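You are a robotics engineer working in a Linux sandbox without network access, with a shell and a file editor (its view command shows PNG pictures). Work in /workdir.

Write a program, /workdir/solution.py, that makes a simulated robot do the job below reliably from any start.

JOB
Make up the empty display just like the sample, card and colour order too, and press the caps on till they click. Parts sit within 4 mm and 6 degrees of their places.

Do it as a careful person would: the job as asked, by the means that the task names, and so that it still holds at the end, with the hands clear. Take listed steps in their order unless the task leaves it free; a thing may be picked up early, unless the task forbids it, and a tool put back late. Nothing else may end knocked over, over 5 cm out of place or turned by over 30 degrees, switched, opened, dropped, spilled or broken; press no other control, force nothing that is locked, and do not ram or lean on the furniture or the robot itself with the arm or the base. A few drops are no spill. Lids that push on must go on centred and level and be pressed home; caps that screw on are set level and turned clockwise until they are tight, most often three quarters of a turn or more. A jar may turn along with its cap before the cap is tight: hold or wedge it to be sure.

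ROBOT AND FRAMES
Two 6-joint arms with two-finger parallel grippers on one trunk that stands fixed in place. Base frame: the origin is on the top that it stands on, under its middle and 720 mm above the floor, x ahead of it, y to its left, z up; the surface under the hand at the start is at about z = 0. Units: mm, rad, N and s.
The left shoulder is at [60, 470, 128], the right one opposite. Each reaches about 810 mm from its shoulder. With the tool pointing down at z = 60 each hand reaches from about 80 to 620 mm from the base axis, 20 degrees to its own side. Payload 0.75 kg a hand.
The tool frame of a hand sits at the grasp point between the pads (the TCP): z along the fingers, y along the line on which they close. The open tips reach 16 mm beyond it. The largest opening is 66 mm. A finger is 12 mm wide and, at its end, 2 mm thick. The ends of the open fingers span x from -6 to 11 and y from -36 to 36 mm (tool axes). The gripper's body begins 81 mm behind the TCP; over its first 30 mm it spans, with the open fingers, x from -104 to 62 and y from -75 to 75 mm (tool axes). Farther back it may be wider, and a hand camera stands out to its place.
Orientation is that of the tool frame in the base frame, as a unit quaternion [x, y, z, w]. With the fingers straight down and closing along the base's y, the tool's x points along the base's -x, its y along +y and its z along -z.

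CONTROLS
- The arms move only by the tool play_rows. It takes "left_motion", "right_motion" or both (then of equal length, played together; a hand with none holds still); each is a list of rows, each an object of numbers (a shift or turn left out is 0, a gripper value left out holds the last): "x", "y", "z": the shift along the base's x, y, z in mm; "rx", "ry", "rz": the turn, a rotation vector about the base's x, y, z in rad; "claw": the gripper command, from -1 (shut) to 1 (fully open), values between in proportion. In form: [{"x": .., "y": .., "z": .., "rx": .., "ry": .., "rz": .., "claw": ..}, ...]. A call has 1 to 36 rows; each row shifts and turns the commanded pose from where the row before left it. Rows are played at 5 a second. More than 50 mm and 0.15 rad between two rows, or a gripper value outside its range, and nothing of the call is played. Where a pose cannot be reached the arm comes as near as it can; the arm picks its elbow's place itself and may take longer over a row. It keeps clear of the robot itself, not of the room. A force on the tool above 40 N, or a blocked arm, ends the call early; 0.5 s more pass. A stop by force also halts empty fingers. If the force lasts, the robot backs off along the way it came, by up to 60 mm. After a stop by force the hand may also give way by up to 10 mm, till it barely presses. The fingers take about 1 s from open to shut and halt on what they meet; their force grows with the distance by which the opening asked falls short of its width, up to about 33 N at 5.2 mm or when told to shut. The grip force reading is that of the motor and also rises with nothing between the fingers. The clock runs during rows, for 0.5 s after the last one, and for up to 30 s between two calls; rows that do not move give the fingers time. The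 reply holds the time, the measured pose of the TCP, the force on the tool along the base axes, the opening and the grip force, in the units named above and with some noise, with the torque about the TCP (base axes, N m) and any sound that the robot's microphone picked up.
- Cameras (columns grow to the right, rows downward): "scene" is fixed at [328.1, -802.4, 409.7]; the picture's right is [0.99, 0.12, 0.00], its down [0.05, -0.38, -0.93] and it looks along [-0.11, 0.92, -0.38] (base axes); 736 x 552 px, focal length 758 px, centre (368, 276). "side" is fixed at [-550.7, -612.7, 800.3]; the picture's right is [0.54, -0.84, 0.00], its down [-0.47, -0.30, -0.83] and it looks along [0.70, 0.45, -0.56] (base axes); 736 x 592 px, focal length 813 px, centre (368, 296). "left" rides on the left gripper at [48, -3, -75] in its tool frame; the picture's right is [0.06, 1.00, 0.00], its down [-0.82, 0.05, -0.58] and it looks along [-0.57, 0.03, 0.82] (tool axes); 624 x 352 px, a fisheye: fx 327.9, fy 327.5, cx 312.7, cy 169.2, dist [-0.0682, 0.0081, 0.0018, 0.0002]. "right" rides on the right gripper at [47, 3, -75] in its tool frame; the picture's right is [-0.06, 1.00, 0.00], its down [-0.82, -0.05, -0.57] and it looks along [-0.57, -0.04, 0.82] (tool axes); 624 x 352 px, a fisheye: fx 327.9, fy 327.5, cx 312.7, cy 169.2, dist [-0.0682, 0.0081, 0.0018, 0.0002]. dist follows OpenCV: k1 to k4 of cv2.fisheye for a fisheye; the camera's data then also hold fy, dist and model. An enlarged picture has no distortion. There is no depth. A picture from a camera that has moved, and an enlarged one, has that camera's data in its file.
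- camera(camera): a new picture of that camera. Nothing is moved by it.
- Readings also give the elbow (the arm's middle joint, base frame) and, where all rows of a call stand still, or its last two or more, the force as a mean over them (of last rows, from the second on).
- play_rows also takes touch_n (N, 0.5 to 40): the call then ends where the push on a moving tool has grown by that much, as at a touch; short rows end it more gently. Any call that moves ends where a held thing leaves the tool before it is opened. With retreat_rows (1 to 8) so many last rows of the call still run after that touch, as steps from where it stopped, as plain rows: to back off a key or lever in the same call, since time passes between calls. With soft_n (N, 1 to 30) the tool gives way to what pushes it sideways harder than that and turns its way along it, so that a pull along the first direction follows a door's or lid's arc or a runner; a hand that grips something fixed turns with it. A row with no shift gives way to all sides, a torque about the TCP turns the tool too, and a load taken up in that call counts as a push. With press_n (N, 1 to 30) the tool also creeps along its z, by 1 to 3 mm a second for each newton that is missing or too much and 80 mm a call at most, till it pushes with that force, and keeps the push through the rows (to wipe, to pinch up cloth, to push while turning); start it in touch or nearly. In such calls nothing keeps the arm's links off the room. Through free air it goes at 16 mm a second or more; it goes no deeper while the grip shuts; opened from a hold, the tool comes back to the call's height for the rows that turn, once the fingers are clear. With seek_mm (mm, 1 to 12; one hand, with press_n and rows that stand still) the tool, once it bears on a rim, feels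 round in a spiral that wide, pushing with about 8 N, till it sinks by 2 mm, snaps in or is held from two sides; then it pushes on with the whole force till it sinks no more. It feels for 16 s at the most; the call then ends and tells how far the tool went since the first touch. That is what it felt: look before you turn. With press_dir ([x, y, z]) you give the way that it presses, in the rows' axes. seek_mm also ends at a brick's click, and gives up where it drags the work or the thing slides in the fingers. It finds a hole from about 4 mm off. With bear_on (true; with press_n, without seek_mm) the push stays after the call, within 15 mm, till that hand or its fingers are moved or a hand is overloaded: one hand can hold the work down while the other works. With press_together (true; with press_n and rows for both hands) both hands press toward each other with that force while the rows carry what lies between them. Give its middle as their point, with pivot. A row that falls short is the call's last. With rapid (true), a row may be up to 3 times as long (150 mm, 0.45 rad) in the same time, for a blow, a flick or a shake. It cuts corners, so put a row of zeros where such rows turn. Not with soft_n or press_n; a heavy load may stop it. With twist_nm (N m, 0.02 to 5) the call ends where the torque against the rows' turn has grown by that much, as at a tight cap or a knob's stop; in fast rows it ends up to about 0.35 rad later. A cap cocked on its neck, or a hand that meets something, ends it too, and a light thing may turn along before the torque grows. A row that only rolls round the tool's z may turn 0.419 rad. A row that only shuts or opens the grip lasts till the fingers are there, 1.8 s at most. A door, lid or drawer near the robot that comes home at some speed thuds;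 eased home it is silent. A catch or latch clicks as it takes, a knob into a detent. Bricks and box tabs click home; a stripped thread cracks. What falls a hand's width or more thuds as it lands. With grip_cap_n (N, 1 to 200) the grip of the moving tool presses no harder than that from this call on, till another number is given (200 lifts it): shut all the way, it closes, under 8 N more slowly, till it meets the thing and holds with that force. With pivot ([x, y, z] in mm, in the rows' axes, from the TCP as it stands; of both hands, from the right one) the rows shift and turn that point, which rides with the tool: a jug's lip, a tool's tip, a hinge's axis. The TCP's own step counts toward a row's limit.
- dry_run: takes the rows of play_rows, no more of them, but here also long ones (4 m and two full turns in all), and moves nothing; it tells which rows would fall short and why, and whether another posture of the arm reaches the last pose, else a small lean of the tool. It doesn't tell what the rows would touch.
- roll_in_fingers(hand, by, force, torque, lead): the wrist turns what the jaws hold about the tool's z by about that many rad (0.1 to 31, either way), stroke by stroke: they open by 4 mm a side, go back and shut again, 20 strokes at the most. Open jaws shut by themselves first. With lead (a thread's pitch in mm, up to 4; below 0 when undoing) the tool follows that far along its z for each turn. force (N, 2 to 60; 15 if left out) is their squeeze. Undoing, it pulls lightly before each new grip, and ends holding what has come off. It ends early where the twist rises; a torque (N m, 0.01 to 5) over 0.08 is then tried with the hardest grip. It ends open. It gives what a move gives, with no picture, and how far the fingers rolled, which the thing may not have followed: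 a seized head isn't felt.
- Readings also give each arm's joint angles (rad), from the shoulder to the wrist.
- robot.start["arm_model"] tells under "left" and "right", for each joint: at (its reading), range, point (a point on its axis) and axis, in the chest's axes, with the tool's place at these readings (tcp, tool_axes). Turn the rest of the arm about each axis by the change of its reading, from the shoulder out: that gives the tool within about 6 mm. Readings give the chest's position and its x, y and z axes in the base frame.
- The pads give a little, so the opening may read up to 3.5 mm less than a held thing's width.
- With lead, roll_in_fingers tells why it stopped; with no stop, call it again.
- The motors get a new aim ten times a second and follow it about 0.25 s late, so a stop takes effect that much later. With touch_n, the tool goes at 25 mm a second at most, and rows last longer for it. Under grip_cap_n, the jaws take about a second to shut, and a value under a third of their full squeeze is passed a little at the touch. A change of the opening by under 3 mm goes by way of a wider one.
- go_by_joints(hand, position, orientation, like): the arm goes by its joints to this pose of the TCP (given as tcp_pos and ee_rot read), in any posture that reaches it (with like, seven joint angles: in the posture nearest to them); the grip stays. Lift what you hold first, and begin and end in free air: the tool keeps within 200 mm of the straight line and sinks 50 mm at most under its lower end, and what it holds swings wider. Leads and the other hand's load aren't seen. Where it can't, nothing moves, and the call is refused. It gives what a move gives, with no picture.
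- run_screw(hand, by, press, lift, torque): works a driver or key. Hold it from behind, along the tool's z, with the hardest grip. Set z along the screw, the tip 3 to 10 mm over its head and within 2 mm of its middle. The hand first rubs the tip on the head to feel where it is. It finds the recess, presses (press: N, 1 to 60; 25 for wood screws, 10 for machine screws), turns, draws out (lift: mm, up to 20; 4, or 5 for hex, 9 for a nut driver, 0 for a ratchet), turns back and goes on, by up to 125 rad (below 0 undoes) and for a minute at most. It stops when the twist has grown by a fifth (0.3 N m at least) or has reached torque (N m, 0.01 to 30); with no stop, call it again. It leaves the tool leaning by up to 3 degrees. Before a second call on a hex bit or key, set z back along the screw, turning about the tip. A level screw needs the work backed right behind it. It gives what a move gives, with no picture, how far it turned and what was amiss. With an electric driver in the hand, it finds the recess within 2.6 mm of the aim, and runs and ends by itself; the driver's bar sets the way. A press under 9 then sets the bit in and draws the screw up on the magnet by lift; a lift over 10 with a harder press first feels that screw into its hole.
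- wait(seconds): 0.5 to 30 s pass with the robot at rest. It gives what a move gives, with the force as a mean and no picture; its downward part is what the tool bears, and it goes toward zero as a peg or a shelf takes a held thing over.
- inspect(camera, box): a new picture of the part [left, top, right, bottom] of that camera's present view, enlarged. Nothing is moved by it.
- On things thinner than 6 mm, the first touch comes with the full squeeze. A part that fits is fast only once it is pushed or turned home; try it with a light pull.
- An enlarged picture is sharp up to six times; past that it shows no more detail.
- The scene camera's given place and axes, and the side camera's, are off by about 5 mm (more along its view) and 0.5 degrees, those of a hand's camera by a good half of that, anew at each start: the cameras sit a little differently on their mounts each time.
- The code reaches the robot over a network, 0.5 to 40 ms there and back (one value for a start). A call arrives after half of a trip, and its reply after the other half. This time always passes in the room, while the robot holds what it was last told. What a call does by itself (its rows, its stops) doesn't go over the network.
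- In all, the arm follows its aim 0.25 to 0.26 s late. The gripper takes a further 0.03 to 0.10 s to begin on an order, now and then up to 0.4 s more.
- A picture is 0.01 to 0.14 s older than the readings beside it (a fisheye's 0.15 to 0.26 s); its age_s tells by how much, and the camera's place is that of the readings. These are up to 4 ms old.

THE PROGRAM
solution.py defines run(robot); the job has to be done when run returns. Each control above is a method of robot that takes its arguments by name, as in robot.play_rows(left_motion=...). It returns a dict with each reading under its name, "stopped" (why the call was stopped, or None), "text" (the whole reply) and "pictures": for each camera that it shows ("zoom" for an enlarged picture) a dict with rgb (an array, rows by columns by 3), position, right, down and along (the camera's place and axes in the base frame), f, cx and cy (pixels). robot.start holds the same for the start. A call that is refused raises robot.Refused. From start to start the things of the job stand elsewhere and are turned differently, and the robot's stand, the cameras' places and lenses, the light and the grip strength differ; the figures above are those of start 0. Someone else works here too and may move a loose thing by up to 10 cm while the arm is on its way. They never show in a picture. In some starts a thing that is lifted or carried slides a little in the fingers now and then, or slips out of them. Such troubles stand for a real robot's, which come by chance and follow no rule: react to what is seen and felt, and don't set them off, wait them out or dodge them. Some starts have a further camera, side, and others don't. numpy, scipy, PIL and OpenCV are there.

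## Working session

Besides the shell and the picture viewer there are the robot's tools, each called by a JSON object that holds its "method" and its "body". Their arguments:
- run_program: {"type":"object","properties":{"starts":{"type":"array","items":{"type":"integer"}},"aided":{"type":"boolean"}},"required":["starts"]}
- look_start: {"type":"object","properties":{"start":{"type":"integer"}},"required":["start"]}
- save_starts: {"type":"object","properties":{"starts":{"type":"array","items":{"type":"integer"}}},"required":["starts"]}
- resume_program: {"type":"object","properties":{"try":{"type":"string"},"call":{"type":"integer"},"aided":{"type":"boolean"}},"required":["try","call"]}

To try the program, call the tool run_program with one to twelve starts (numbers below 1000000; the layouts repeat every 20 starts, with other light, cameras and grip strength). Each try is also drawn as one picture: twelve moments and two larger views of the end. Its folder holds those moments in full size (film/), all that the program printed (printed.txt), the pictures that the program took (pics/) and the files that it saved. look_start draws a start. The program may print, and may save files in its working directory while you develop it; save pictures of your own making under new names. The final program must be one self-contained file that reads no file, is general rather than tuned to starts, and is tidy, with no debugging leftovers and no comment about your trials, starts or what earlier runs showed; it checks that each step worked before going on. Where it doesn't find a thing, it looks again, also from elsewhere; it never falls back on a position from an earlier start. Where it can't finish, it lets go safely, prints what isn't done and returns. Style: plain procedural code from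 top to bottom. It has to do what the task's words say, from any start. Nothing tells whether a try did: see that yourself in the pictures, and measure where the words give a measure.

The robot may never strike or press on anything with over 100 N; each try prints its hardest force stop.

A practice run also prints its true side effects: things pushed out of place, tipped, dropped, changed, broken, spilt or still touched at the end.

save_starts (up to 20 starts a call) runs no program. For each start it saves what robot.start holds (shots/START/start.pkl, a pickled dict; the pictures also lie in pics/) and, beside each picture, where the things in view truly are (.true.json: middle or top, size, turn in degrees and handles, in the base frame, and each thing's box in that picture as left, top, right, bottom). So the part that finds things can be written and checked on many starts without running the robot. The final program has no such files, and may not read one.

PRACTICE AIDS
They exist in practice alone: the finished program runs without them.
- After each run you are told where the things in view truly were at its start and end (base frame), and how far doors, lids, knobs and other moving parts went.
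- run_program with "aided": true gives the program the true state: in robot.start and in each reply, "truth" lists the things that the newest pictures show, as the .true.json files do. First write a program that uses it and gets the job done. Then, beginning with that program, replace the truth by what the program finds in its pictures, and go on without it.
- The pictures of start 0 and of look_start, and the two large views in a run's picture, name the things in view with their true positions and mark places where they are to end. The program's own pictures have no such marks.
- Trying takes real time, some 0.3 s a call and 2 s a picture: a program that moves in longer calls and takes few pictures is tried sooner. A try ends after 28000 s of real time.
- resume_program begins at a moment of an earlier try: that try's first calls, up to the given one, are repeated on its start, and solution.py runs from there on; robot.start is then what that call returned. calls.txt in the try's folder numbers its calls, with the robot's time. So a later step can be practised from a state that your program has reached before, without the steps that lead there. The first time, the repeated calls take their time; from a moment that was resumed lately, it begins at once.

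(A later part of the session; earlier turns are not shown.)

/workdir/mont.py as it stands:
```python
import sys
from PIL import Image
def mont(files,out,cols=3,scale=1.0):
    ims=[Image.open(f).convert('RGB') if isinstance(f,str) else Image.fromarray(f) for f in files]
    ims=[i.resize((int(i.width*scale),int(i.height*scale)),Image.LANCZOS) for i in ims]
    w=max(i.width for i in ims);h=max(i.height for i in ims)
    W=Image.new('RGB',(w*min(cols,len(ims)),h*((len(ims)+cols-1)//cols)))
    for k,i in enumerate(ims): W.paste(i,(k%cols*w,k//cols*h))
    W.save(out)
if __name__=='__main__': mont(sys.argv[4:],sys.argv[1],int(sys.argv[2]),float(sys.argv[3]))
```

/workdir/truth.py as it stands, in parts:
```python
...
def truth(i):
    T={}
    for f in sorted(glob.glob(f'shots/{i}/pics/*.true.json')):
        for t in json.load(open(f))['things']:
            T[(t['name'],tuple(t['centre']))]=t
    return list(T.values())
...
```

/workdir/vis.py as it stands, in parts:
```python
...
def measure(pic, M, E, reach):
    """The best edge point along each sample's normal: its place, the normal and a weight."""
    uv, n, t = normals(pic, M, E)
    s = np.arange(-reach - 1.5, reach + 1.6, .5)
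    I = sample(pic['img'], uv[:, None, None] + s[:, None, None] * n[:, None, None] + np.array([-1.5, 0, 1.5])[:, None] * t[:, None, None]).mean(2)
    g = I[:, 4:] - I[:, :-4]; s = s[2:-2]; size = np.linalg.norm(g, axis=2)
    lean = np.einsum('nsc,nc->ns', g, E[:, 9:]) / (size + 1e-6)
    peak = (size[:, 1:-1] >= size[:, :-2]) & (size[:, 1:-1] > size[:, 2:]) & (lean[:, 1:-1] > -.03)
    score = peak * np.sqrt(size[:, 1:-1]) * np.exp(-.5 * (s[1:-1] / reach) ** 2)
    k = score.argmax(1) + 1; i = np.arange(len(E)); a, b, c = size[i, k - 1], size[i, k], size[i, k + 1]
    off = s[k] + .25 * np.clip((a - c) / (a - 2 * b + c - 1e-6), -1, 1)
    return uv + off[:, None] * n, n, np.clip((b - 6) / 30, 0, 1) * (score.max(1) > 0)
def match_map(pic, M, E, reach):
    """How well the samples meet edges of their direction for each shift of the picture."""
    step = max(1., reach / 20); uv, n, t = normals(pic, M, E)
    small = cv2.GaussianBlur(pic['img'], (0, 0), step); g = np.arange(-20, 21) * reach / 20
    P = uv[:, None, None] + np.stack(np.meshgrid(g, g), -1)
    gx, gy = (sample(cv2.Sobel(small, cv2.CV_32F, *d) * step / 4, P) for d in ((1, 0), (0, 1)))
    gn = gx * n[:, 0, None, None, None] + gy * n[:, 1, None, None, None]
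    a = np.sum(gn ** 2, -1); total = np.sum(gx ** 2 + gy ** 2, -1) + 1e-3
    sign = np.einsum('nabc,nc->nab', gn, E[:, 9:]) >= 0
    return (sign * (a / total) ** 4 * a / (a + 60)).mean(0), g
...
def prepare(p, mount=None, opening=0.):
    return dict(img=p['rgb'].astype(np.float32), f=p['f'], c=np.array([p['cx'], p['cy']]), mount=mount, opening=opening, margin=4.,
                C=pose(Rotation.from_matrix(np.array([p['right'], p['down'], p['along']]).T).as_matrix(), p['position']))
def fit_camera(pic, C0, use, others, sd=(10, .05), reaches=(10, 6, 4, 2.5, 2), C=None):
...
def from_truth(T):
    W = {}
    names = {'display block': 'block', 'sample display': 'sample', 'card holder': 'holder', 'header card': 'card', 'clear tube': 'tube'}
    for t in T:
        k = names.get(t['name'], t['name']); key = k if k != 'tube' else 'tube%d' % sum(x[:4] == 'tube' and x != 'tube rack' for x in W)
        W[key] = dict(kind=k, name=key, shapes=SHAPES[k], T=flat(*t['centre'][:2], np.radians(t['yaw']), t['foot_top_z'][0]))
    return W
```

View /workdir/v/a.png

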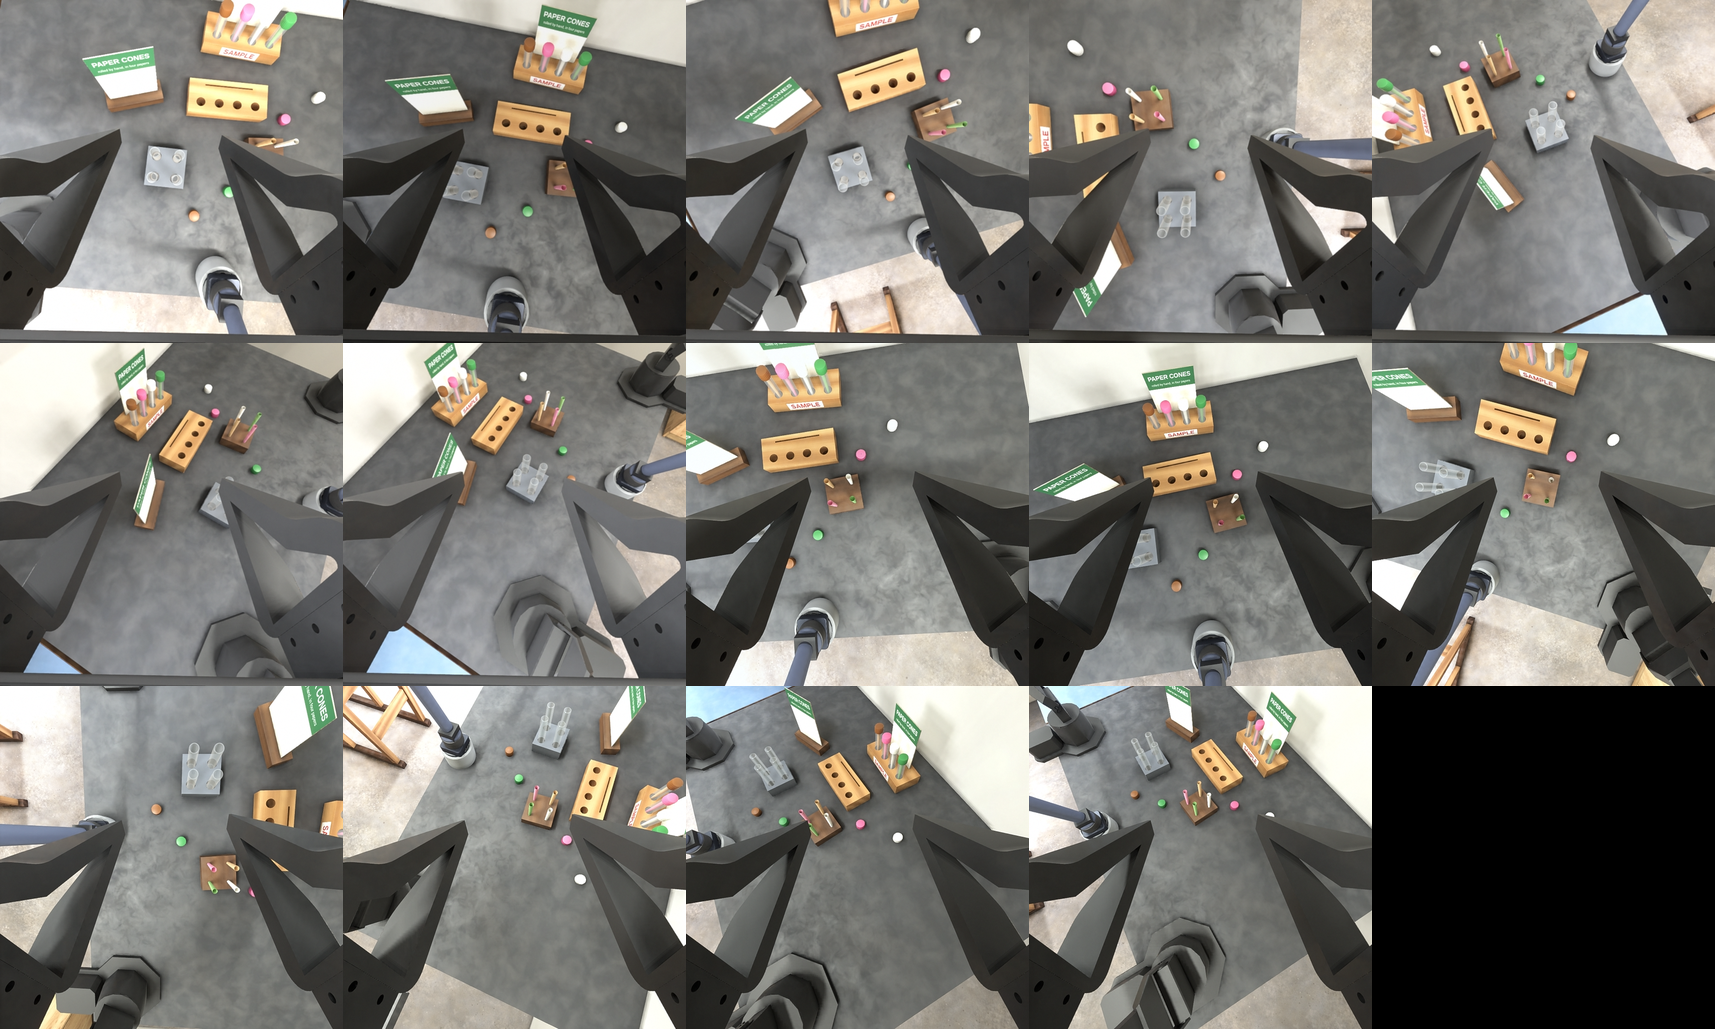

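```bash
mkdir -p /workdir/src && cd /workdir/src && cat > a_geo.py <<'E'
"""Make up the empty display like the sample: tubes, cones, caps and the header card.

Both hand cameras survey the table, which also calibrates the arms. Each part is then
measured from close by before it is picked, in the fingers, and after it is placed.
Lengths are in mm, angles in rad; a pose is a 4 x 4 matrix.
"""
import cv2
import numpy as np
from scipy.optimize import least_squares
from scipy.spatial.transform import Rotation

HANDS = ('left', 'right')
SIDE = {'left': 1, 'right': -1}
arms = {}
things = {}
job = {}


class Trouble(Exception):
    """A step did not work."""


# ---------------------------------------------------------------- poses and kinematics

UPPER_ARM, FOREARM, HAND = np.array([59.55, 0, 300]), 300., 199.7
JOINT_LOW = np.array([-3.05, -1.81, .04, -3.05, -1.83, -3.05])
JOINT_HIGH = np.array([3.05, 1.22, 3.1, 3.05, 2.19, 3.05])


def unit(v):
    return v / (np.linalg.norm(v, axis=-1, keepdims=True) + 1e-12)


def pose(R=np.eye(3), p=(0, 0, 0)):
    T = np.zeros(np.broadcast_shapes(np.shape(R)[:-2], np.shape(p)[:-1]) + (4, 4))
    T[..., :3, :3], T[..., :3, 3], T[..., 3, 3] = R, p, 1
    return T


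def shift(x=0., y=0., z=0.):
    return pose(p=np.stack(np.broadcast_arrays(x, y, z), -1))


def turn(axis, angle):
    i, j = ('xyz'.index(axis) + np.array([1, 2])) % 3
    T = pose(p=np.zeros(np.shape(angle) + (3,)))
    T[..., i, i] = T[..., j, j] = np.cos(angle)
    T[..., j, i], T[..., i, j] = np.sin(angle), -np.sin(angle)
    return T


def flat(x, y, yaw, z=0.):
    return shift(x, y, z) @ turn('z', yaw)


def yaw_of(T):
    return np.arctan2(T[..., 1, 0], T[..., 0, 0])


def inv(T):
    R = np.swapaxes(T[..., :3, :3], -1, -2)
    return pose(R, -(R @ T[..., :3, 3:])[..., 0])


def apply(T, X):
    return np.asarray(X, float) @ np.swapaxes(T[..., :3, :3], -1, -2) + (T[:3, 3] if T.ndim == 2 else T[..., None, :3, 3])


def twist(v):
    v = np.array(v, float)
    return pose(Rotation.from_rotvec(v[..., 3:]).as_matrix(), v[..., :3])


def untwist(T):
    return np.concatenate([T[..., :3, 3], Rotation.from_matrix(T[..., :3, :3]).as_rotvec()], -1)


def shoulder(hand):
    return np.array([60., 470. * SIDE[hand], 128.])


def links(hand, q):
    """Poses of the elbow, the wrist and the tool at these joint angles."""
    q = np.moveaxis(q, -1, 0)
    elbow = pose(p=shoulder(hand)) @ turn('z', q[0]) @ turn('y', q[1]) @ pose(p=UPPER_ARM)
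    wrist = elbow @ turn('y', q[2]) @ shift(z=FOREARM)
    return elbow, wrist, wrist @ turn('z', q[3]) @ turn('y', q[4]) @ turn('z', q[5]) @ shift(z=HAND)


def joints(hand, T):
    """Joint angles for a tool pose; out of reach the elbow comes out straight."""
    w = T[..., :3, 3] - T[..., :3, 2] * HAND - shoulder(hand)
    upper, crook = np.linalg.norm(UPPER_ARM), np.arctan2(UPPER_ARM[0], UPPER_ARM[2])
    bend = np.arccos(np.clip((np.sum(w * w, -1) - upper ** 2 - FOREARM ** 2) / (2 * upper * FOREARM), -1, 1))
    waist = np.arctan2(w[..., 1], w[..., 0])
    lift = (np.arctan2(np.hypot(w[..., 0], w[..., 1]), w[..., 2]) - crook
            - np.arctan2(FOREARM * np.sin(bend), upper + FOREARM * np.cos(bend)))
    M = turn('y', -(lift + bend + crook)) @ turn('z', -waist) @ T
    return np.stack([waist, lift, bend + crook, np.arctan2(M[..., 1, 2], M[..., 0, 2]),
                     np.arccos(np.clip(M[..., 2, 2], -1, 1)), np.arctan2(M[..., 2, 1], -M[..., 2, 0])], -1)


def true_tool(hand, q=None, errors=None):
    """Where the tool truly is when the joints read q."""
    q = arms[hand]['q'] if q is None else q
    errors = arms[hand]['errors'] if errors is None else errors
    return pose(p=errors[6:9]) @ links(hand, q + errors[:6])[2]


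def true_camera(hand, q=None, errors=None):
    errors = arms[hand]['errors'] if errors is None else errors
    return true_tool(hand, q, errors) @ arms[hand]['mount'] @ twist(errors[9:])


def joints_for(hand, T):
    """What the joints must read for the tool to be truly at T."""
    errors = arms[hand]['errors']
    return joints(hand, pose(p=-errors[6:9]) @ T) - errors[:6]


E
cat > b_shapes.py <<'E'
# ---------------------------------------------------------------- the things of the job

# A tint is the way the colour changes across an edge from the outside in.
ANY, WARM, DARK, MILKY = (0, 0, 0), (.7, 0, -.7), (-.6, -.6, -.5), (0, .2, 1)
TINTS = {'brown': WARM, 'pink': (.7, -.7, .1), 'white': (.4, .5, .75), 'green': (-.7, .7, -.1)}
HOLES = [(x, -16.) for x in (-69., -23., 23., 69.)]
SLOT_Y, BLOCK_TOP = 28., 34.
RACK_PLACES = [(-25., 25.), (-25., -25.), (25., 25.), (25., -25.)]
TUBE_LENGTH, CONE_LENGTH, CAP_HEIGHT, CARD_HEIGHT = 94., 84., 16., 145.


def box(length, width, z0, z1, tint, y=0.):
    return dict(form='box', mid=np.array([0, y, (z0 + z1) / 2]), half=np.array([length, width, z1 - z0]) / 2, tint=tint)


def rod(z0, z1, r0, r1, tint, at=(0., 0.), clear=False):
    return dict(form='rod', at=np.array(at), z=(z0, z1), r=(r0, r1), tint=tint, clear=clear)


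def disc(z, r, tint, at=(0., 0.)):
    return dict(form='disc', at=np.array(at), z=z, r=r, tint=tint)


def patch(mid, u, v, tint):
    """A flat rectangle with half sides u and v that is seen from the side of u x v."""
    return dict(form='patch', mid=np.array(mid, float), u=np.array(u, float), v=np.array(v, float), tint=tint)


SHAPES = {
    'block': [box(200, 85, 2.3, BLOCK_TOP, WARM), patch((0, SLOT_Y, BLOCK_TOP), (60.7, 0, 0), (0, 1.7, 0), DARK)]
             + [disc(BLOCK_TOP, 11.2, DARK, at) for at in HOLES],
    'sample': [box(200, 85, 1, BLOCK_TOP, WARM), box(120, 2, BLOCK_TOP, 153, ANY, SLOT_Y)]
              + [rod(BLOCK_TOP, 87, 11, 11, None, at) for at in HOLES] + [rod(87, 103, 13, 13, ANY, at) for at in HOLES],
    'tube rack': [box(95, 95, .8, 30, ANY)] + [disc(30, 11.7, ANY, at) for at in RACK_PLACES],
    'cone rack': [box(90, 90, .4, 28, WARM)],
    'holder': [box(140, 50, 1, 24, WARM)],
    'card': [box(120, 2, 0, CARD_HEIGHT, ANY)],
    'tube': [rod(0, TUBE_LENGTH, 10.8, 10.8, MILKY, clear=True), disc(TUBE_LENGTH, 8.65, ANY)],
    'cone': [rod(0, CONE_LENGTH, 3, 6, ANY)],
    'cap': [rod(0, CAP_HEIGHT, 13, 13, ANY)],
}


def add_thing(name, kind, T, **more):
    things[name] = dict(name=name, kind=kind, shapes=SHAPES[kind], T=T, **more)
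    return things[name]


def line(a, b, inward, tint, gap):
    n = max(2, int(np.linalg.norm(b - a) / gap))
    X = a + (b - a) * ((np.arange(n) + .5) / n)[:, None]
    return np.c_[X, np.tile(np.r_[unit(b - a), inward, tint], (n, 1))]


def ring(at, z, r, tint, gap):
    angles = np.linspace(0, 2 * np.pi, int(np.clip(9 * r / gap, 12, 60)), endpoint=False)
    out = np.c_[np.cos(angles), np.sin(angles), 0 * angles]
    return np.c_[out * r + np.r_[at, z], np.cross([0, 0, 1], out), -out, np.tile(tint, (len(out), 1))]


def outline(shape, eye, gap):
    """Samples of a shape's edges as seen from eye: rows of point, tangent, inward direction and tint."""
    rows, tint, form = [np.zeros((0, 12))], shape['tint'], shape['form']
    if tint is None:
        return rows[0]
    if form == 'box':
        e, half, axes = eye - shape['mid'], shape['half'], np.eye(3)
        for k in np.flatnonzero(half > 3):
            i, j = (k + 1) % 3, (k + 2) % 3
            for a, b in ((1, 1), (1, -1), (-1, 1), (-1, -1)):
                faces = int(a * e[i] > half[i]) + int(b * e[j] > half[j])
                if faces == 1 or faces == 2 and half.min() > 3:
                    mid, along = shape['mid'] + half * (a * axes[i] + b * axes[j]), half[k] * axes[k]
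                    rows.append(line(mid - along, mid + along, -a * axes[i] - b * axes[j], tint if faces == 1 else ANY, gap))
    elif form == 'disc' and eye[2] > shape['z']:
        rows.append(ring(shape['at'], shape['z'], shape['r'], tint, gap))
    elif form == 'patch' and np.cross(shape['u'], shape['v']) @ (eye - shape['mid']) > 0:
        mid, u, v = shape['mid'], shape['u'], shape['v']
        for a, b in ((u, v), (u, -v), (v, u), (v, -u)):
            rows.append(line(mid + b - a, mid + b + a, -unit(b), tint, gap))
    elif form == 'rod':
        (z0, z1), (r0, r1), at = shape['z'], shape['r'], shape['at']
        e = eye[:2] - at
        graze = (r0 + (r1 - r0) * (eye[2] - z0) / (z1 - z0)) / (np.linalg.norm(e) + 1e-9)
        if abs(graze) < 1:
            for angle in np.arctan2(e[1], e[0]) + np.arccos(graze) * np.array([-1, 1]):
                out = np.array([np.cos(angle), np.sin(angle), 0])
                rows.append(line(out * r0 + np.r_[at, z0], out * r1 + np.r_[at, z1], -out, tint, gap))
        for z, r, faced in ((z0, r0, eye[2] < z0), (z1, r1, eye[2] > z1)):
            rim = ring(at, z, r, tint, gap)
            front = -rim[:, 6:8] @ unit(e) > graze
            rim[front == faced, 9:] = 0
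            rows.append(rim[front | faced | shape['clear']])
    return np.vstack(rows)


def half_spaces(shape):
    """A solid shape as the points x with normals @ x <= limits."""
    if shape['form'] == 'box':
        normals = np.r_[np.eye(3), -np.eye(3)]
        return normals, normals @ shape['mid'] + np.tile(shape['half'], 2)
    angles = np.arange(10) * np.pi / 5
    around = np.c_[np.cos(angles), np.sin(angles)]
    normals = np.r_[np.c_[around, 0 * angles], [[0, 0, 1], [0, 0, -1]]]
    return normals, np.r_[around @ shape['at'] + max(shape['r']), shape['z'][1], -shape['z'][0]]


def finger_half_spaces(side, opening):
    normals = np.array([[0, -side, 0], [0, side, .42], [0, side, 0], [1, 0, .47], [-1, 0, .47],
                        [1, 0, 0], [-1, 0, 0], [0, 0, 1], [0, 0, -1]], float)
    return normals, np.array([-opening / 2, opening / 2 + 9.5, opening / 2 + 24, 16, 11, 30, 30, 17, 65])


def blocked(eye, X, normals, limits, margin):
    """Which lines of sight from eye to the points X pass through a convex solid."""
    rate = (X - eye) @ normals.T + 1e-12
    t = (limits + margin - normals @ eye) / rate
    return np.where(rate < 0, t, 0).max(1) < np.where(rate > 0, t, 1).min(1).clip(max=1)


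def solids(thing):
    return [s for s in thing['shapes'] if s['form'] in ('box', 'rod')]


E
cat > c_vision.py <<'E'
# ---------------------------------------------------------------- fitting shapes to pictures

WIDE = (80, 0, 544, 352)


def camera_pose(picture):
    axes = np.array([picture['right'], picture['down'], picture['along']], float).T
    return pose(Rotation.from_matrix(axes).as_matrix(), picture['position'])


def make_view(hand, picture):
    """A hand camera's picture with the calibrated camera pose and the grippers that may show in it."""
    q = joints(hand, camera_pose(picture) @ inv(arms[hand]['stated mount']))
    return dict(hand=hand, q=q, img=picture['rgb'].astype(np.float32), f=picture['f'],
                centre=np.array([picture['cx'], picture['cy']]), opening=arms[hand]['opening'], C=true_camera(hand, q))


def project(view, Y):
    return Y[..., :2] / np.maximum(Y[..., 2:], 1e-3) * view['f'] + view['centre']


def sample(img, uv):
    grid = (uv - .5).astype(np.float32).reshape(len(uv), -1, 2)
    return cv2.remap(img, grid, None, cv2.INTER_LINEAR, borderMode=cv2.BORDER_REPLICATE).reshape(uv.shape[:-1] + (3,))


def in_sight(view, X, skip=None, margin=1.5):
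    """Which points lie in the picture, hidden neither by the fingers nor by a thing."""
    Y = apply(inv(view['C']), X)
    uv = project(view, Y)
    seen = (Y[:, 2] > 10) & np.all((uv > 5) & (uv < np.array(view['img'].shape[1::-1]) - 5), 1)
    mount = arms[view['hand']]['mount']
    for side in (-1, 1):
        seen[seen] = ~blocked(mount[:3, 3], apply(mount, Y[seen]), *finger_half_spaces(side, view['opening']), margin)
    for thing in things.values():
        back = inv(thing['T'])
        if thing['name'] != skip:
            for shape in solids(thing):
                if not shape.get('clear'):
                    seen[seen] = ~blocked(apply(back, view['C'][:3, 3]), apply(back, X[seen]), *half_spaces(shape), margin / 2)
    return seen


def edges(view, thing, T, gap_px):
    """The visible edge samples of a thing at the pose T, in its own frame."""
    eye = apply(inv(T), view['C'][:3, 3])
    gap = max(.8, gap_px * np.linalg.norm(eye - [0, 0, 25]) / view['f'])
    parts = []
    for shape in thing['shapes']:
        E = outline(shape, eye, gap)
        for other in solids(thing)[1:]:
            if other is not shape:
                E = E[~blocked(eye, E[:, :3], *half_spaces(other), .5)]
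        parts.append(E)
    E = np.vstack(parts)
    return E[in_sight(view, apply(T, E[:, :3]), thing['name'])]


def in_picture(view, T, E):
    """Places, inward normals and tangents of edge samples in the picture."""
    M = inv(view['C']) @ T
    Y = apply(M, E[:, :3])
    uv = project(view, Y)
    tangent = unit(project(view, Y + .05 * E[:, 3:6] @ M[:3, :3].T) - uv)
    normal = tangent[:, ::-1] * [1, -1]
    inward = project(view, Y + .05 * E[:, 6:9] @ M[:3, :3].T) - uv
    return uv, normal * np.where(np.sum(inward * normal, 1) < 0, -1, 1)[:, None], tangent


def picture_motion(view, T, E, frame):
    """How edge samples move in the picture with a small twist about the frame: samples x 2 x 6."""
    X = apply(inv(frame) @ T, E[:, :3])
    M = inv(view['C']) @ frame
    Y = apply(M, X)
    G = view['f'] / Y[:, 2, None, None] * (M[:2, :3] - (Y[:, :2] / Y[:, 2:])[:, :, None] * M[2, :3])
    return np.concatenate([G, np.cross(X[:, None], G)], -1)


def nearest_edges(view, T, E, reach):
    """For each sample the best edge point along its normal, the normal and a weight."""
    uv, normal, tangent = in_picture(view, T, E)
    steps = np.arange(-reach - 1.5, reach + 1.6, .5)
    strip = uv[:, None, None] + steps[:, None, None] * normal[:, None, None] + np.array([-1.5, 0, 1.5])[:, None] * tangent[:, None, None]
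    colours = sample(view['img'], strip).mean(2)
    change, steps = colours[:, 4:] - colours[:, :-4], steps[2:-2]
    size = np.linalg.norm(change, axis=2)
    right_way = np.einsum('nsc,nc->ns', change, E[:, 9:]) > -.03 * size
    peak = (size[:, 1:-1] >= size[:, :-2]) & (size[:, 1:-1] > size[:, 2:]) & right_way[:, 1:-1]
    score = peak * np.sqrt(size[:, 1:-1]) * np.exp(-.5 * (steps[1:-1] / reach) ** 2)
    k = score.argmax(1) + 1
    a, b, c = (size[np.arange(len(E)), k + d] for d in (-1, 0, 1))
    offset = steps[k] + .25 * np.clip((a - c) / (a - 2 * b + c - 1e-6), -1, 1)
    return uv + offset[:, None] * normal, normal, np.clip((b - 6) / 30, 0, 1) * (score.max(1) > 0)


def edge_maps(view, T, E, step):
    """Around each sample, on a grid of 41 x 41 steps, how much the picture looks like its edge."""
    uv, normal, _ = in_picture(view, T, E)
    soft = cv2.GaussianBlur(view['img'], (0, 0), step)
    offsets = np.arange(-20, 21) * step
    grid = uv[:, None, None] + np.stack(np.meshgrid(offsets, offsets, indexing='ij'), -1)
    gx, gy = (sample(cv2.Sobel(soft, cv2.CV_32F, *d) * step / 4, grid) for d in ((1, 0), (0, 1)))
    normal = normal.astype(np.float32)[:, None, None, None]
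    across = gx * normal[..., 0] + gy * normal[..., 1]
    power = np.sum(across ** 2, -1)
    right_way = np.einsum('nabc,nc->nab', across, E[:, 9:]) >= 0
    return right_way * (power / (np.sum(gx ** 2 + gy ** 2, -1) + 1e-3)) ** 4 * power / (power + 40)


def rough_fit(thing, views, T, frame, spread):
    """The pose near T at which the outline meets the most edges, by a random search."""
    maps, motions = [], []
    for view in views:
        E = edges(view, thing, T, 8)
        E = E[::len(E) // 130 + 1]
        if len(E) > 5:
            motion = picture_motion(view, T, E, frame) * spread
            step = max(1., np.sqrt(np.mean(np.sum(motion ** 2, 2))) / 7)
            maps.append(edge_maps(view, T, E, step))
            motions.append(motion / step)
    if not maps:
        return T
    maps, motions = np.concatenate(maps), np.concatenate(motions)
    random = np.random.default_rng(0)
    guesses = np.zeros((1, 6))
    for width, count in ((1.2, 4000), (.4, 1500), (.15, 1000), (.06, 600)):
        guesses = np.r_[guesses, guesses[np.arange(count) % len(guesses)] + width * random.normal(size=(count, 6))]
        cell = np.rint(motions @ guesses.T).astype(int).clip(-20, 20) + 20
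        score = maps[np.arange(len(maps))[:, None], cell[:, 0], cell[:, 1]].mean(0) - .003 * np.sum(guesses ** 2, 1)
        guesses = guesses[np.argsort(-score)[:30]]
    return frame @ twist(guesses[0] * spread) @ inv(frame) @ T


def fit(thing, views, spread, frame=None, start=None):
    """Fit a thing's pose to its edges; spread tells how far it may be shifted and turned about the frame.

    Gives the pose, the share of edge samples that were found, their count and the pose's information matrix.
    """
    start = thing['T'] if start is None else start
    frame, spread = start if frame is None else frame, np.array(spread, float)
    T = rough_fit(thing, views, rough_fit(thing, views, start, frame, spread), frame, spread / 4)
    for reach in (5, 3, 2):
        seen = [(view, E, *nearest_edges(view, T, E, reach)) for view in views for E in [edges(view, thing, T, 4)] if len(E)]
        if not seen:
            return dict(T=start, share=0., count=0, information=np.zeros((6, 6)))
        weight = np.concatenate([s[4] for s in seen])
        for scale in reach * np.array([.6, .35, .25, .2]):
            miss = np.concatenate([np.sum((in_picture(view, T, E)[0] - found) * normal, 1) for view, E, found, normal, _ in seen])
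            J = np.concatenate([np.einsum('ni,nij->nj', normal, picture_motion(view, T, E, frame)) for view, E, _, normal, _ in seen])
            w = weight / (1 + (miss / scale) ** 2) ** 2 / (3 * scale) ** 2
            information = J.T @ (J * w[:, None])
            pull = J.T @ (w * miss) + untwist(inv(frame) @ T @ inv(start) @ frame) / spread ** 2
            T = frame @ twist(-np.linalg.solve(information + np.diag(spread ** -2), pull)) @ inv(frame) @ T
    return dict(T=T, share=np.mean((abs(miss) < 1) & (weight > .1)), count=len(miss), information=information)


# ---------------------------------------------------------------- finding things on the table

CELL = 3.


def colour_terms(rgb):
    """Lightness, warmth and greenness, as logarithms."""
    return np.log(rgb + 12.) @ np.array([[1 / 3, 1, -.5], [1 / 3, 0, 1], [1 / 3, -1, -.5]], np.float32)


def table_colour(view):
    if 'table' not in view:
        x, y = np.meshgrid(np.arange(60, 560, 8.), np.arange(-480, 480, 8.))
        X = np.c_[x.ravel(), y.ravel(), 0 * x.ravel()]
        X = X[in_sight(view, X, margin=6)]
        uv = project(view, apply(inv(view['C']), X)) if len(X) > 50 else np.mgrid[10:600:20, 10:300:20].reshape(2, -1).T
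        view['table'] = np.median(colour_terms(sample(view['img'], uv)), 0)
    return view['table']


def colours_at(views, X, skip=None):
    """The colours of points against the table's, as the median of the views that show them; nan where none does."""
    colours = np.full((len(views), len(X), 3), np.inf, np.float32)
    for row, view in zip(colours, views):
        seen = in_sight(view, X, skip, 4)
        if seen.any():
            uv = project(view, apply(inv(view['C']), X[seen]))
            uv = np.pad(uv, ((0, -len(uv) % 100), (0, 0))).reshape(-1, 100, 2)
            row[seen] = colour_terms(sample(view['img'], uv).reshape(-1, 3)[:seen.sum()]) - table_colour(view)
    count = np.isfinite(colours[:, :, 0]).sum(0)
    colours.sort(0)
    middle = (colours[(count - 1) // 2, np.arange(len(X))] + colours[count // 2, np.arange(len(X))]) / 2
    return np.where(count[:, None] > 0, middle, np.nan)


def top_view(views, z, area, skip=None):
    X = np.moveaxis(np.mgrid[area[0]:area[1]:CELL, area[2]:area[3]:CELL, z:z + 1], 0, -1)[:, :, 0].astype(float)
    return X, colours_at(views, X.reshape(-1, 3), skip).reshape(X.shape)


E
cat > /workdir/dev.py <<'E'
"offline helpers"
import glob,pickle,sys,types,numpy as np,cv2,time
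from mont import mont
np.set_printoptions(precision=2,suppress=True,linewidth=200)
def load():
    m=types.ModuleType('core');src=''.join(open(f).read() for f in sorted(glob.glob('/workdir/src/[a-y]_*.py')))
    open('/workdir/v/core.py','w').write(src);exec(compile(src,'/workdir/v/core.py','exec'),m.__dict__);return m
def draw(K,view,items,k=1,col=(0,255,255)):
    im=cv2.resize(np.clip(view['img'],0,255).astype(np.uint8),None,fx=k,fy=k,interpolation=cv2.INTER_CUBIC)
    for th,T in items:
        E=K.edges(view,th,T,5)
        if len(E):
            for u in K.in_picture(view,T,E)[0]: cv2.circle(im,tuple(np.round((u*k-.5)*16).astype(int).tolist()),14,col,-1,cv2.LINE_AA,4)
    return im
E
cd /workdir && cat > t1.py <<'E'
from dev import *; from truth import truth
K=load()
def setup(st):
    P=pickle.load(open(f'runs/009_start{st}/log.pkl','rb'))['pics'];s=P[-1];K.things.clear()
    for h in K.HANDS:
        T=K.pose(K.Rotation.from_quat(s['start'][h+'_ee_rot']).as_matrix(),s['start'][h+'_tcp_pos']);M=K.inv(T)@K.camera_pose(s['cams'][h])
        K.arms[h]={'stated mount':M,'mount':M,'errors':np.zeros(15),'opening':66}
    return [K.make_view(p['cam'],p) for p in P[:-1]]
if __name__=='__main__':
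  ims=[]
  for st in (1,4,6):
    V=setup(st);print(K.untwist(K.arms['left']['mount']),K.untwist(K.arms['right']['mount']))
    for vs in (V[:7],V[7:]):
        t=time.time();X,c=K.top_view(vs,30,(0,750,-550,550));print(time.time()-t)
        ims.append(np.clip(np.nan_to_num(c)[::-1,::-1][...,[1,2,0]]*[200,250,100]+100,0,255).astype(np.uint8))
  mont(ims,'v/a.png',2,1.6)
E
python3 t1.py
```

```text
[ 48.21  -3.29 -75.55  -0.49  -0.46   1.46] [ 48.14   3.4  -74.54  -0.47  -0.5    1.57]
0.5034904479980469
0.4865446090698242
[ 47.8   -2.09 -75.65  -0.49  -0.46   1.46] [ 47.3    3.2  -75.05  -0.47  -0.5    1.58]
0.3743922710418701
0.4183797836303711
[ 47.    -1.99 -75.54  -0.49  -0.46   1.46] [ 46.95   3.   -74.75  -0.47  -0.5    1.57]
0.35598301887512207
0.3739490509033203
```

View /workdir/v/a.png

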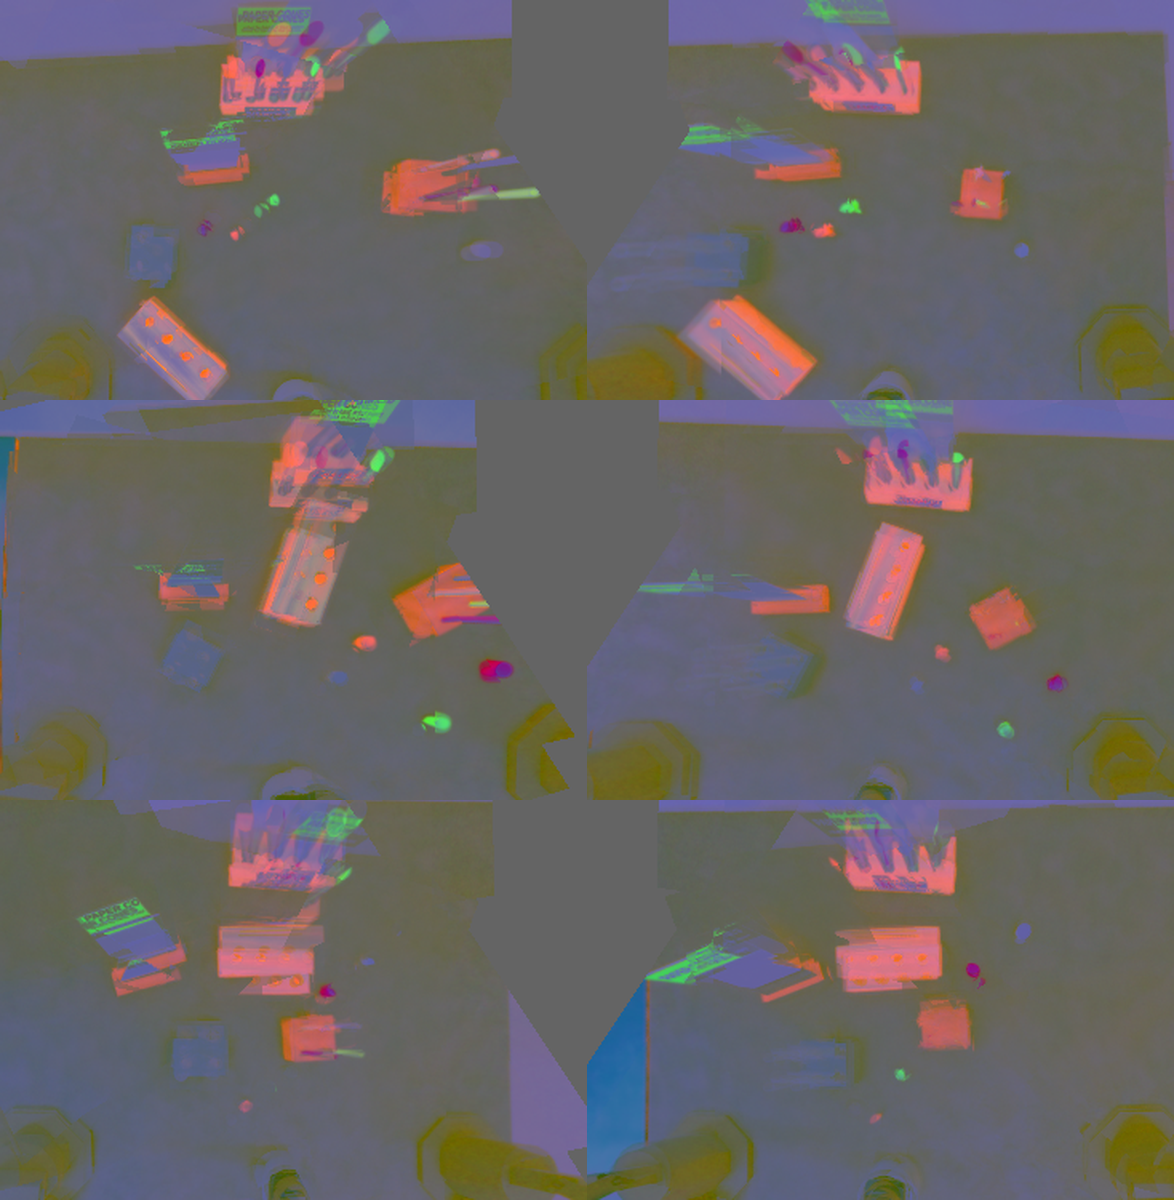

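```bash
cd /workdir/src && cat > d_find.py <<'E'
TABLE = (-10, 730, -540, 480)
# For each thing: the height of its top, its length and width there, and the turns that look different.
FOOTPRINTS = {'block': (34, 200, 85, 2 * np.pi), 'sample': (34, 200, 85, 2 * np.pi), 'cone rack': (28, 90, 90, np.pi / 2),
              'tube rack': (30, 95, 95, np.pi / 2), 'holder': (24, 140, 44, np.pi), 'cap': (14, 24, 24, .1)}
COLOURS = {'brown': (.3, .7, 0), 'pink': (.7, .25, -.5), 'white': (1., 0, 0), 'green': (.3, -.25, .55)}


def likeness(colours, look):
    """From 0 to 1, how much these colours are what is looked for."""
    light, warm, green = np.moveaxis(np.nan_to_num(colours), -1, 0)
    if look in ('tube rack', 'white'):
        score = np.minimum(light / (.3 if look == 'tube rack' else .6), 2 - np.maximum(abs(warm), abs(green)) / .14)
    elif look == 'pink':
        score = -green / .22 - .5
    elif look == 'green':
        score = green / .2 - .5
    else:
        score = np.minimum(warm / .2 - .5, 2 - abs(green) / .14)
    return score.clip(0, 1).astype(np.float32)


def likely_places(kind, look, views, area, skip=None, count=3):
    """The poses at which a patch of the right colour and size lies on the table, best first."""
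    z, length, width, period = FOOTPRINTS[kind]
    X, colours = top_view(views, z, area, skip)
    like = likeness(colours, look)
    half = int((np.hypot(length, width) / 2 + 14) / CELL)
    grid = np.moveaxis(np.mgrid[-half:half + 1, -half:half + 1], 0, -1) * CELL
    yaws, scores = np.arange(0, min(period, np.pi), np.pi / 24), []
    for yaw in yaws:
        beyond = np.max(abs(grid @ turn('z', yaw)[:2, :2]) - [length / 2, width / 2], -1)
        inside, around = beyond < 0, (beyond > 3) & (beyond < 14)
        scores.append(cv2.filter2D(like, -1, inside / inside.sum() - around / around.sum(), borderType=cv2.BORDER_CONSTANT))
    scores, places = np.array(scores), []
    for _ in range(count):
        k, i, j = np.unravel_index(scores.argmax(), scores.shape)
        if scores[k, i, j] > .2:
            places += [flat(*X[i, j, :2], yaws[k] + flip) for flip in np.arange(0, period, np.pi)]
        scores[:, np.linalg.norm(X - X[i, j], axis=-1) < width] = 0
    return places


def shapes_of(kind, look):
    """The shapes of a kind of thing; a cap's outline takes its colour."""
    return [dict(SHAPES[kind][0], tint=TINTS[look])] if kind == 'cap' else SHAPES[kind]


def find(name, kind, views, area=TABLE, spread=(6, 6, .5, .003, .003, .06), look=None):
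    """Search the views for a thing that stands on the table; gives the best fit or None."""
    probe = dict(name=name, shapes=shapes_of(kind, look))
    fits = [fit(probe, views, spread, start=T) for T in likely_places(kind, look or kind, views, area, name)]
    best = max(fits, key=lambda f: f['share'] * f['count'] / (f['count'] + 40), default=None)
    return best if best and best['share'] > .45 and best['count'] > 20 else None


def sighting(view, name, found):
    """A thing's pose against a camera, with the weights of that measurement."""
    M = inv(view['C']) @ found['T']
    across = np.zeros((6, 6))
    across[:3, :3] = across[3:, 3:] = M[:3, :3].T
    across[:3, 3:] = -M[:3, :3].T @ np.cross(np.eye(3), M[:3, 3])
    arm = across @ np.diag(np.repeat([.5, .002], 3) ** 2) @ across.T
    covariance = np.linalg.inv(2 * found['information'] + np.diag(np.repeat([50., .2], 3) ** -2)) + arm
    return dict(view=view, name=name, M=M, weights=np.linalg.cholesky(np.linalg.inv(covariance)).T)


def calibrate(sightings, views):
    """Find the joint offsets of both arms and the places of the things that explain the sightings."""
    names = sorted({s['name'] for s in sightings})
    which = np.array([names.index(s['name']) for s in sightings])
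    left = np.array([s['view']['hand'] == 'left' for s in sightings])[:, None, None]
    q, back, weights = (np.array(a) for a in zip(*[(s['view']['q'], inv(s['M']), s['weights']) for s in sightings]))
    spread = np.tile(np.repeat([.04, 1.5, 1., .003], [6, 3, 3, 3]), 2)

    def misses(x):
        C = np.where(left, true_camera('left', q, x[:15]), true_camera('right', q, x[15:30]))
        miss = np.einsum('nij,nj->ni', weights, untwist(back @ inv(C) @ flat(*x[30:].reshape(-1, 3)[which].T)))
        return np.r_[(miss / (1 + np.sum(miss ** 2, 1, keepdims=True) / 12) ** .33).ravel(), x[:30] / spread]

    places = [np.r_[things[n]['T'][:2, 3], yaw_of(things[n]['T'])] for n in names]
    x = np.concatenate([arms[hand]['errors'] for hand in HANDS] + places)
    x = least_squares(misses, x, x_scale=np.r_[spread, np.tile([10, 10, .05], len(names))], max_nfev=60).x
    arms['left']['errors'], arms['right']['errors'] = x[:15], x[15:30]
    for name, place in zip(names, x[30:].reshape(-1, 3)):
        things[name]['T'] = flat(*place)
    for view in views:
        view['C'] = true_camera(view['hand'], view['q'])


def first_calibration(views):
    """Calibrate roughly on the empty block, which each picture is searched for by itself."""
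    found = [(view, find('block', 'block', [view], spread=(8, 8, 12, .04, .04, .06))) for view in views]
    found = [(view, f) for view, f in found if f and f['share'] > .6 and f['count'] > 70]
    if len(found) < 2:
        return False
    marks = np.array([apply(f['T'], [[100, 0, 0], [-100, 0, 0]]).ravel() for _, f in found])
    agree = np.linalg.norm(marks[:, None] - marks, axis=2) < 130
    best = np.argmax(agree @ [f['share'] for _, f in found])
    add_thing('block', 'block', found[best][1]['T'])
    calibrate([sighting(view, 'block', f) for (view, f), ok in zip(found, agree[best]) if ok], views)
    return True


def finer_calibration(views, spread):
    sightings = []
    for view in views:
        for name in FOOTPRINTS:
            if name in things:
                found = fit(things[name], [view], spread)
                if found['share'] > .55 and found['count'] > 40:
                    sightings.append(sighting(view, name, found))
    if sightings:
        calibrate(sightings, views)
    return sightings #DEV


E
cd /workdir && cat > t2.py <<'E'
from t1 import *
NM={'display block':'block','sample display':'sample','card holder':'holder','header card':'card'}
for st in map(int,sys.argv[1:]):
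    V=setup(st);T={NM.get(t['name'],t['name']):t for t in truth(st)}
    def rep():
        print('  ',[(n,(th['T'][:2,3]-T[n]['centre'][:2]).round(1).tolist(),round(float((np.degrees(K.yaw_of(th['T']))-T[n]['yaw']+180)%360-180),1)) for n,th in K.things.items() if n in T])
    t=time.time();print(st,K.first_calibration(V),time.time()-t);rep()
    for n in ('sample','cone rack','tube rack','holder'):
        f=K.find(n,n,V);print('  ',n,f and (round(f['share'],2),f['count']),round(time.time()-t,1))
        if f: K.add_thing(n,n,f['T'])
    rep()
    for sp in((6,6,4,.015,.015,.02),(2,2,2,.008,.008,.01)):
        S=K.finer_calibration(V,sp);print('  ',[sum(s['view']['hand']==h for s in S) for h in K.HANDS],time.time()-t);rep()
    print('   chi',np.sort([np.linalg.norm(s['weights']@K.untwist(K.inv(s['M'])@K.inv(s['view']['C'])@K.things[s['name']]['T'])) for s in S])[::6])
    for h in K.HANDS: print('  ',K.arms[h]['errors']*np.repeat([57.3,1,1,57.3],[6,3,3,3]))
    for c in K.COLOURS:
        f=K.find(c+' cap','cap',V,look=c);tt=T[c+' cap']['centre']
        print('  ',c,f and (round(f['share'],2),f['count'],f['T'][:2,3]-tt[:2]),K.colours_at(V,np.array([[*tt[:2],16.]])),K.colours_at(V,K.apply(K.things['sample']['T'],[[*K.HOLES[list(K.COLOURS).index(c)],103]]),'sample'))
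    print(time.time()-t)
mont([draw(K,v,[(th,th['T']) for th in K.things.values()]) for v in V[1::3]],'v/a.png',3,1)
E
python3 t2.py 1 4 6
```

```text
1 True 12.93182110786438
   [('block', [-0.1, -4.6], 0.9)]
   sample (np.float64(0.55), 2159) 25.7
   cone rack (np.float64(0.48), 864) 29.2
   tube rack (np.float64(0.6), 1289) 34.5
   holder (np.float64(0.53), 862) 39.4
   [('block', [-0.1, -4.6], 0.9), ('cone rack', [4.0, 2.5], 90.9), ('tube rack', [-0.8, -2.8], 90.6)]
   [25, 27] 44.60262584686279
   [('block', [3.1, -0.4], 0.9), ('cone rack', [6.1, 3.0], 90.7), ('tube rack', [2.4, 1.4], 90.2)]
   [27, 27] 49.07693862915039
   [('block', [3.2, 0.1], 0.9), ('cone rack', [6.3, 3.3], 90.7), ('tube rack', [2.4, 2.0], 90.2)]
   chi [0.13 0.38 0.4  0.48 0.61 0.65 0.72 0.77 1.07]
   [-0.86  0.22  0.1   4.23 -0.92  1.38  0.   -1.3   0.47 -0.12 -0.3  -0.11 -0.    0.05  0.05]
   [ 0.95 -0.   -0.37 -1.88 -1.82  1.25 -0.    1.3  -1.05  1.48 -1.26 -0.14  0.08  0.03 -0.01]
   brown (np.float64(0.92), 343, array([3.84, 2.82])) [[0.16 0.7  0.01]] [[-0.    0.82  0.03]]
   pink (np.float64(0.92), 331, array([3.71, 2.72])) [[ 0.57  0.04 -0.22]] [[ 0.49  0.2  -0.34]]
   white (np.float64(0.75), 272, array([6.74, 2.22])) [[ 0.7  -0.02  0.01]] [[0.7  0.03 0.  ]]
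   green (np.float64(0.89), 347, array([4.57, 3.22])) [[ 0.18 -0.08  0.51]] [[ 0.09 -0.08  0.55]]
61.546345949172974
4 True 11.771344423294067
   [('block', [-1.2, 5.3], 0.7)]
   sample (np.float64(0.66), 1877) 23.5
   cone rack (np.float64(0.51), 773) 27.0
   tube rack (np.float64(0.56), 1494) 31.7
   holder (np.float64(0.54), 933) 35.9
   [('block', [-1.2, 5.3], 0.7), ('cone rack', [0.7, 2.1], 90.0), ('holder', [-2.6, 4.9], 179.8)]
   [26, 28] 42.00672698020935
   [('block', [3.8, 3.7], 0.8), ('cone rack', [4.8, 3.1], 89.9), ('holder', [2.4, 4.0], 179.9)]
   [28, 28] 48.118929624557495
   [('block', [3.6, 4.3], 0.8), ('cone rack', [4.7, 3.9], 90.0), ('holder', [2.3, 4.3], 180.0)]
   chi [0.13 0.3  0.49 0.61 0.69 0.73 0.78 0.89 1.05 1.6 ]
   [-0.36 -0.02 -0.53  3.    0.79 -0.9   0.   -1.81 -0.9   0.96 -0.45  0.12 -0.19  0.24  0.13]
   [ 0.53 -0.06 -0.13 -0.76 -1.85 -1.42 -0.    1.81  1.48  1.9  -1.47 -1.58  0.05  0.16  0.04]
   brown (np.float64(0.89), 304, array([4.68, 3.1 ])) [[0.12 0.58 0.  ]] [[-0.04  0.77  0.03]]
   pink (np.float64(0.78), 178, array([6.09, 3.2 ])) [[ 0.48  0.05 -0.2 ]] [[ 0.44  0.17 -0.35]]
   white (np.float64(0.79), 328, array([4.2 , 2.81])) [[ 0.56 -0.05 -0.  ]] [[ 0.68 -0.03 -0.  ]]
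   green (np.float64(0.63), 210, array([6.2 , 3.76])) [[ 0.3  -0.08  0.31]] [[ 0.04 -0.07  0.53]]
61.60048985481262
6 True 9.972370147705078
   [('block', [10.5, 0.2], -0.7)]
   sample (np.float64(0.54), 2011) 20.0
   cone rack (np.float64(0.59), 878) 23.3
   tube rack (np.float64(0.56), 1599) 28.9
   holder (np.float64(0.52), 823) 33.4
   [('block', [10.5, 0.2], -0.7), ('cone rack', [10.7, 2.1], 89.6), ('tube rack', [11.6, 1.1], 89.3)]
   [31, 30] 38.60700750350952
   [('block', [7.4, 0.2], -0.5), ('cone rack', [7.7, 1.2], 89.8), ('tube rack', [8.0, 0.4], 89.6)]
   [31, 30] 43.653355836868286
   [('block', [7.0, 0.0], -0.5), ('cone rack', [7.4, 1.0], 89.8), ('tube rack', [7.5, 0.3], 89.5)]
   chi [0.17 0.24 0.35 0.39 0.47 0.56 0.65 0.7  0.75 0.84 1.22]
   [ 1.02 -0.11  0.04 -3.15 -2.13  0.31  0.01  1.34  1.56  0.3   0.83 -0.86 -0.11 -0.11 -0.08]
   [-0.73  0.14 -0.08  2.46 -2.14  0.56 -0.01 -1.34  0.91 -0.96  0.6   0.27  0.11 -0.29 -0.17]
   brown (np.float64(0.9), 278, array([7.76, 1.23])) [[ 0.3   0.47 -0.01]] [[-0.01  0.74  0.01]]
   pink (np.float64(0.86), 306, array([7.1 , 0.98])) [[ 0.49  0.18 -0.33]] [[ 0.49  0.26 -0.4 ]]
   white (np.float64(0.8), 264, array([6.63, 0.17])) [[ 0.65 -0.02 -0.01]] [[ 0.76 -0.01 -0.01]]
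   green (np.float64(0.9), 291, array([7.63, 0.97])) [[ 0.37 -0.05  0.31]] [[ 0.07 -0.06  0.53]]
56.86817169189453
```

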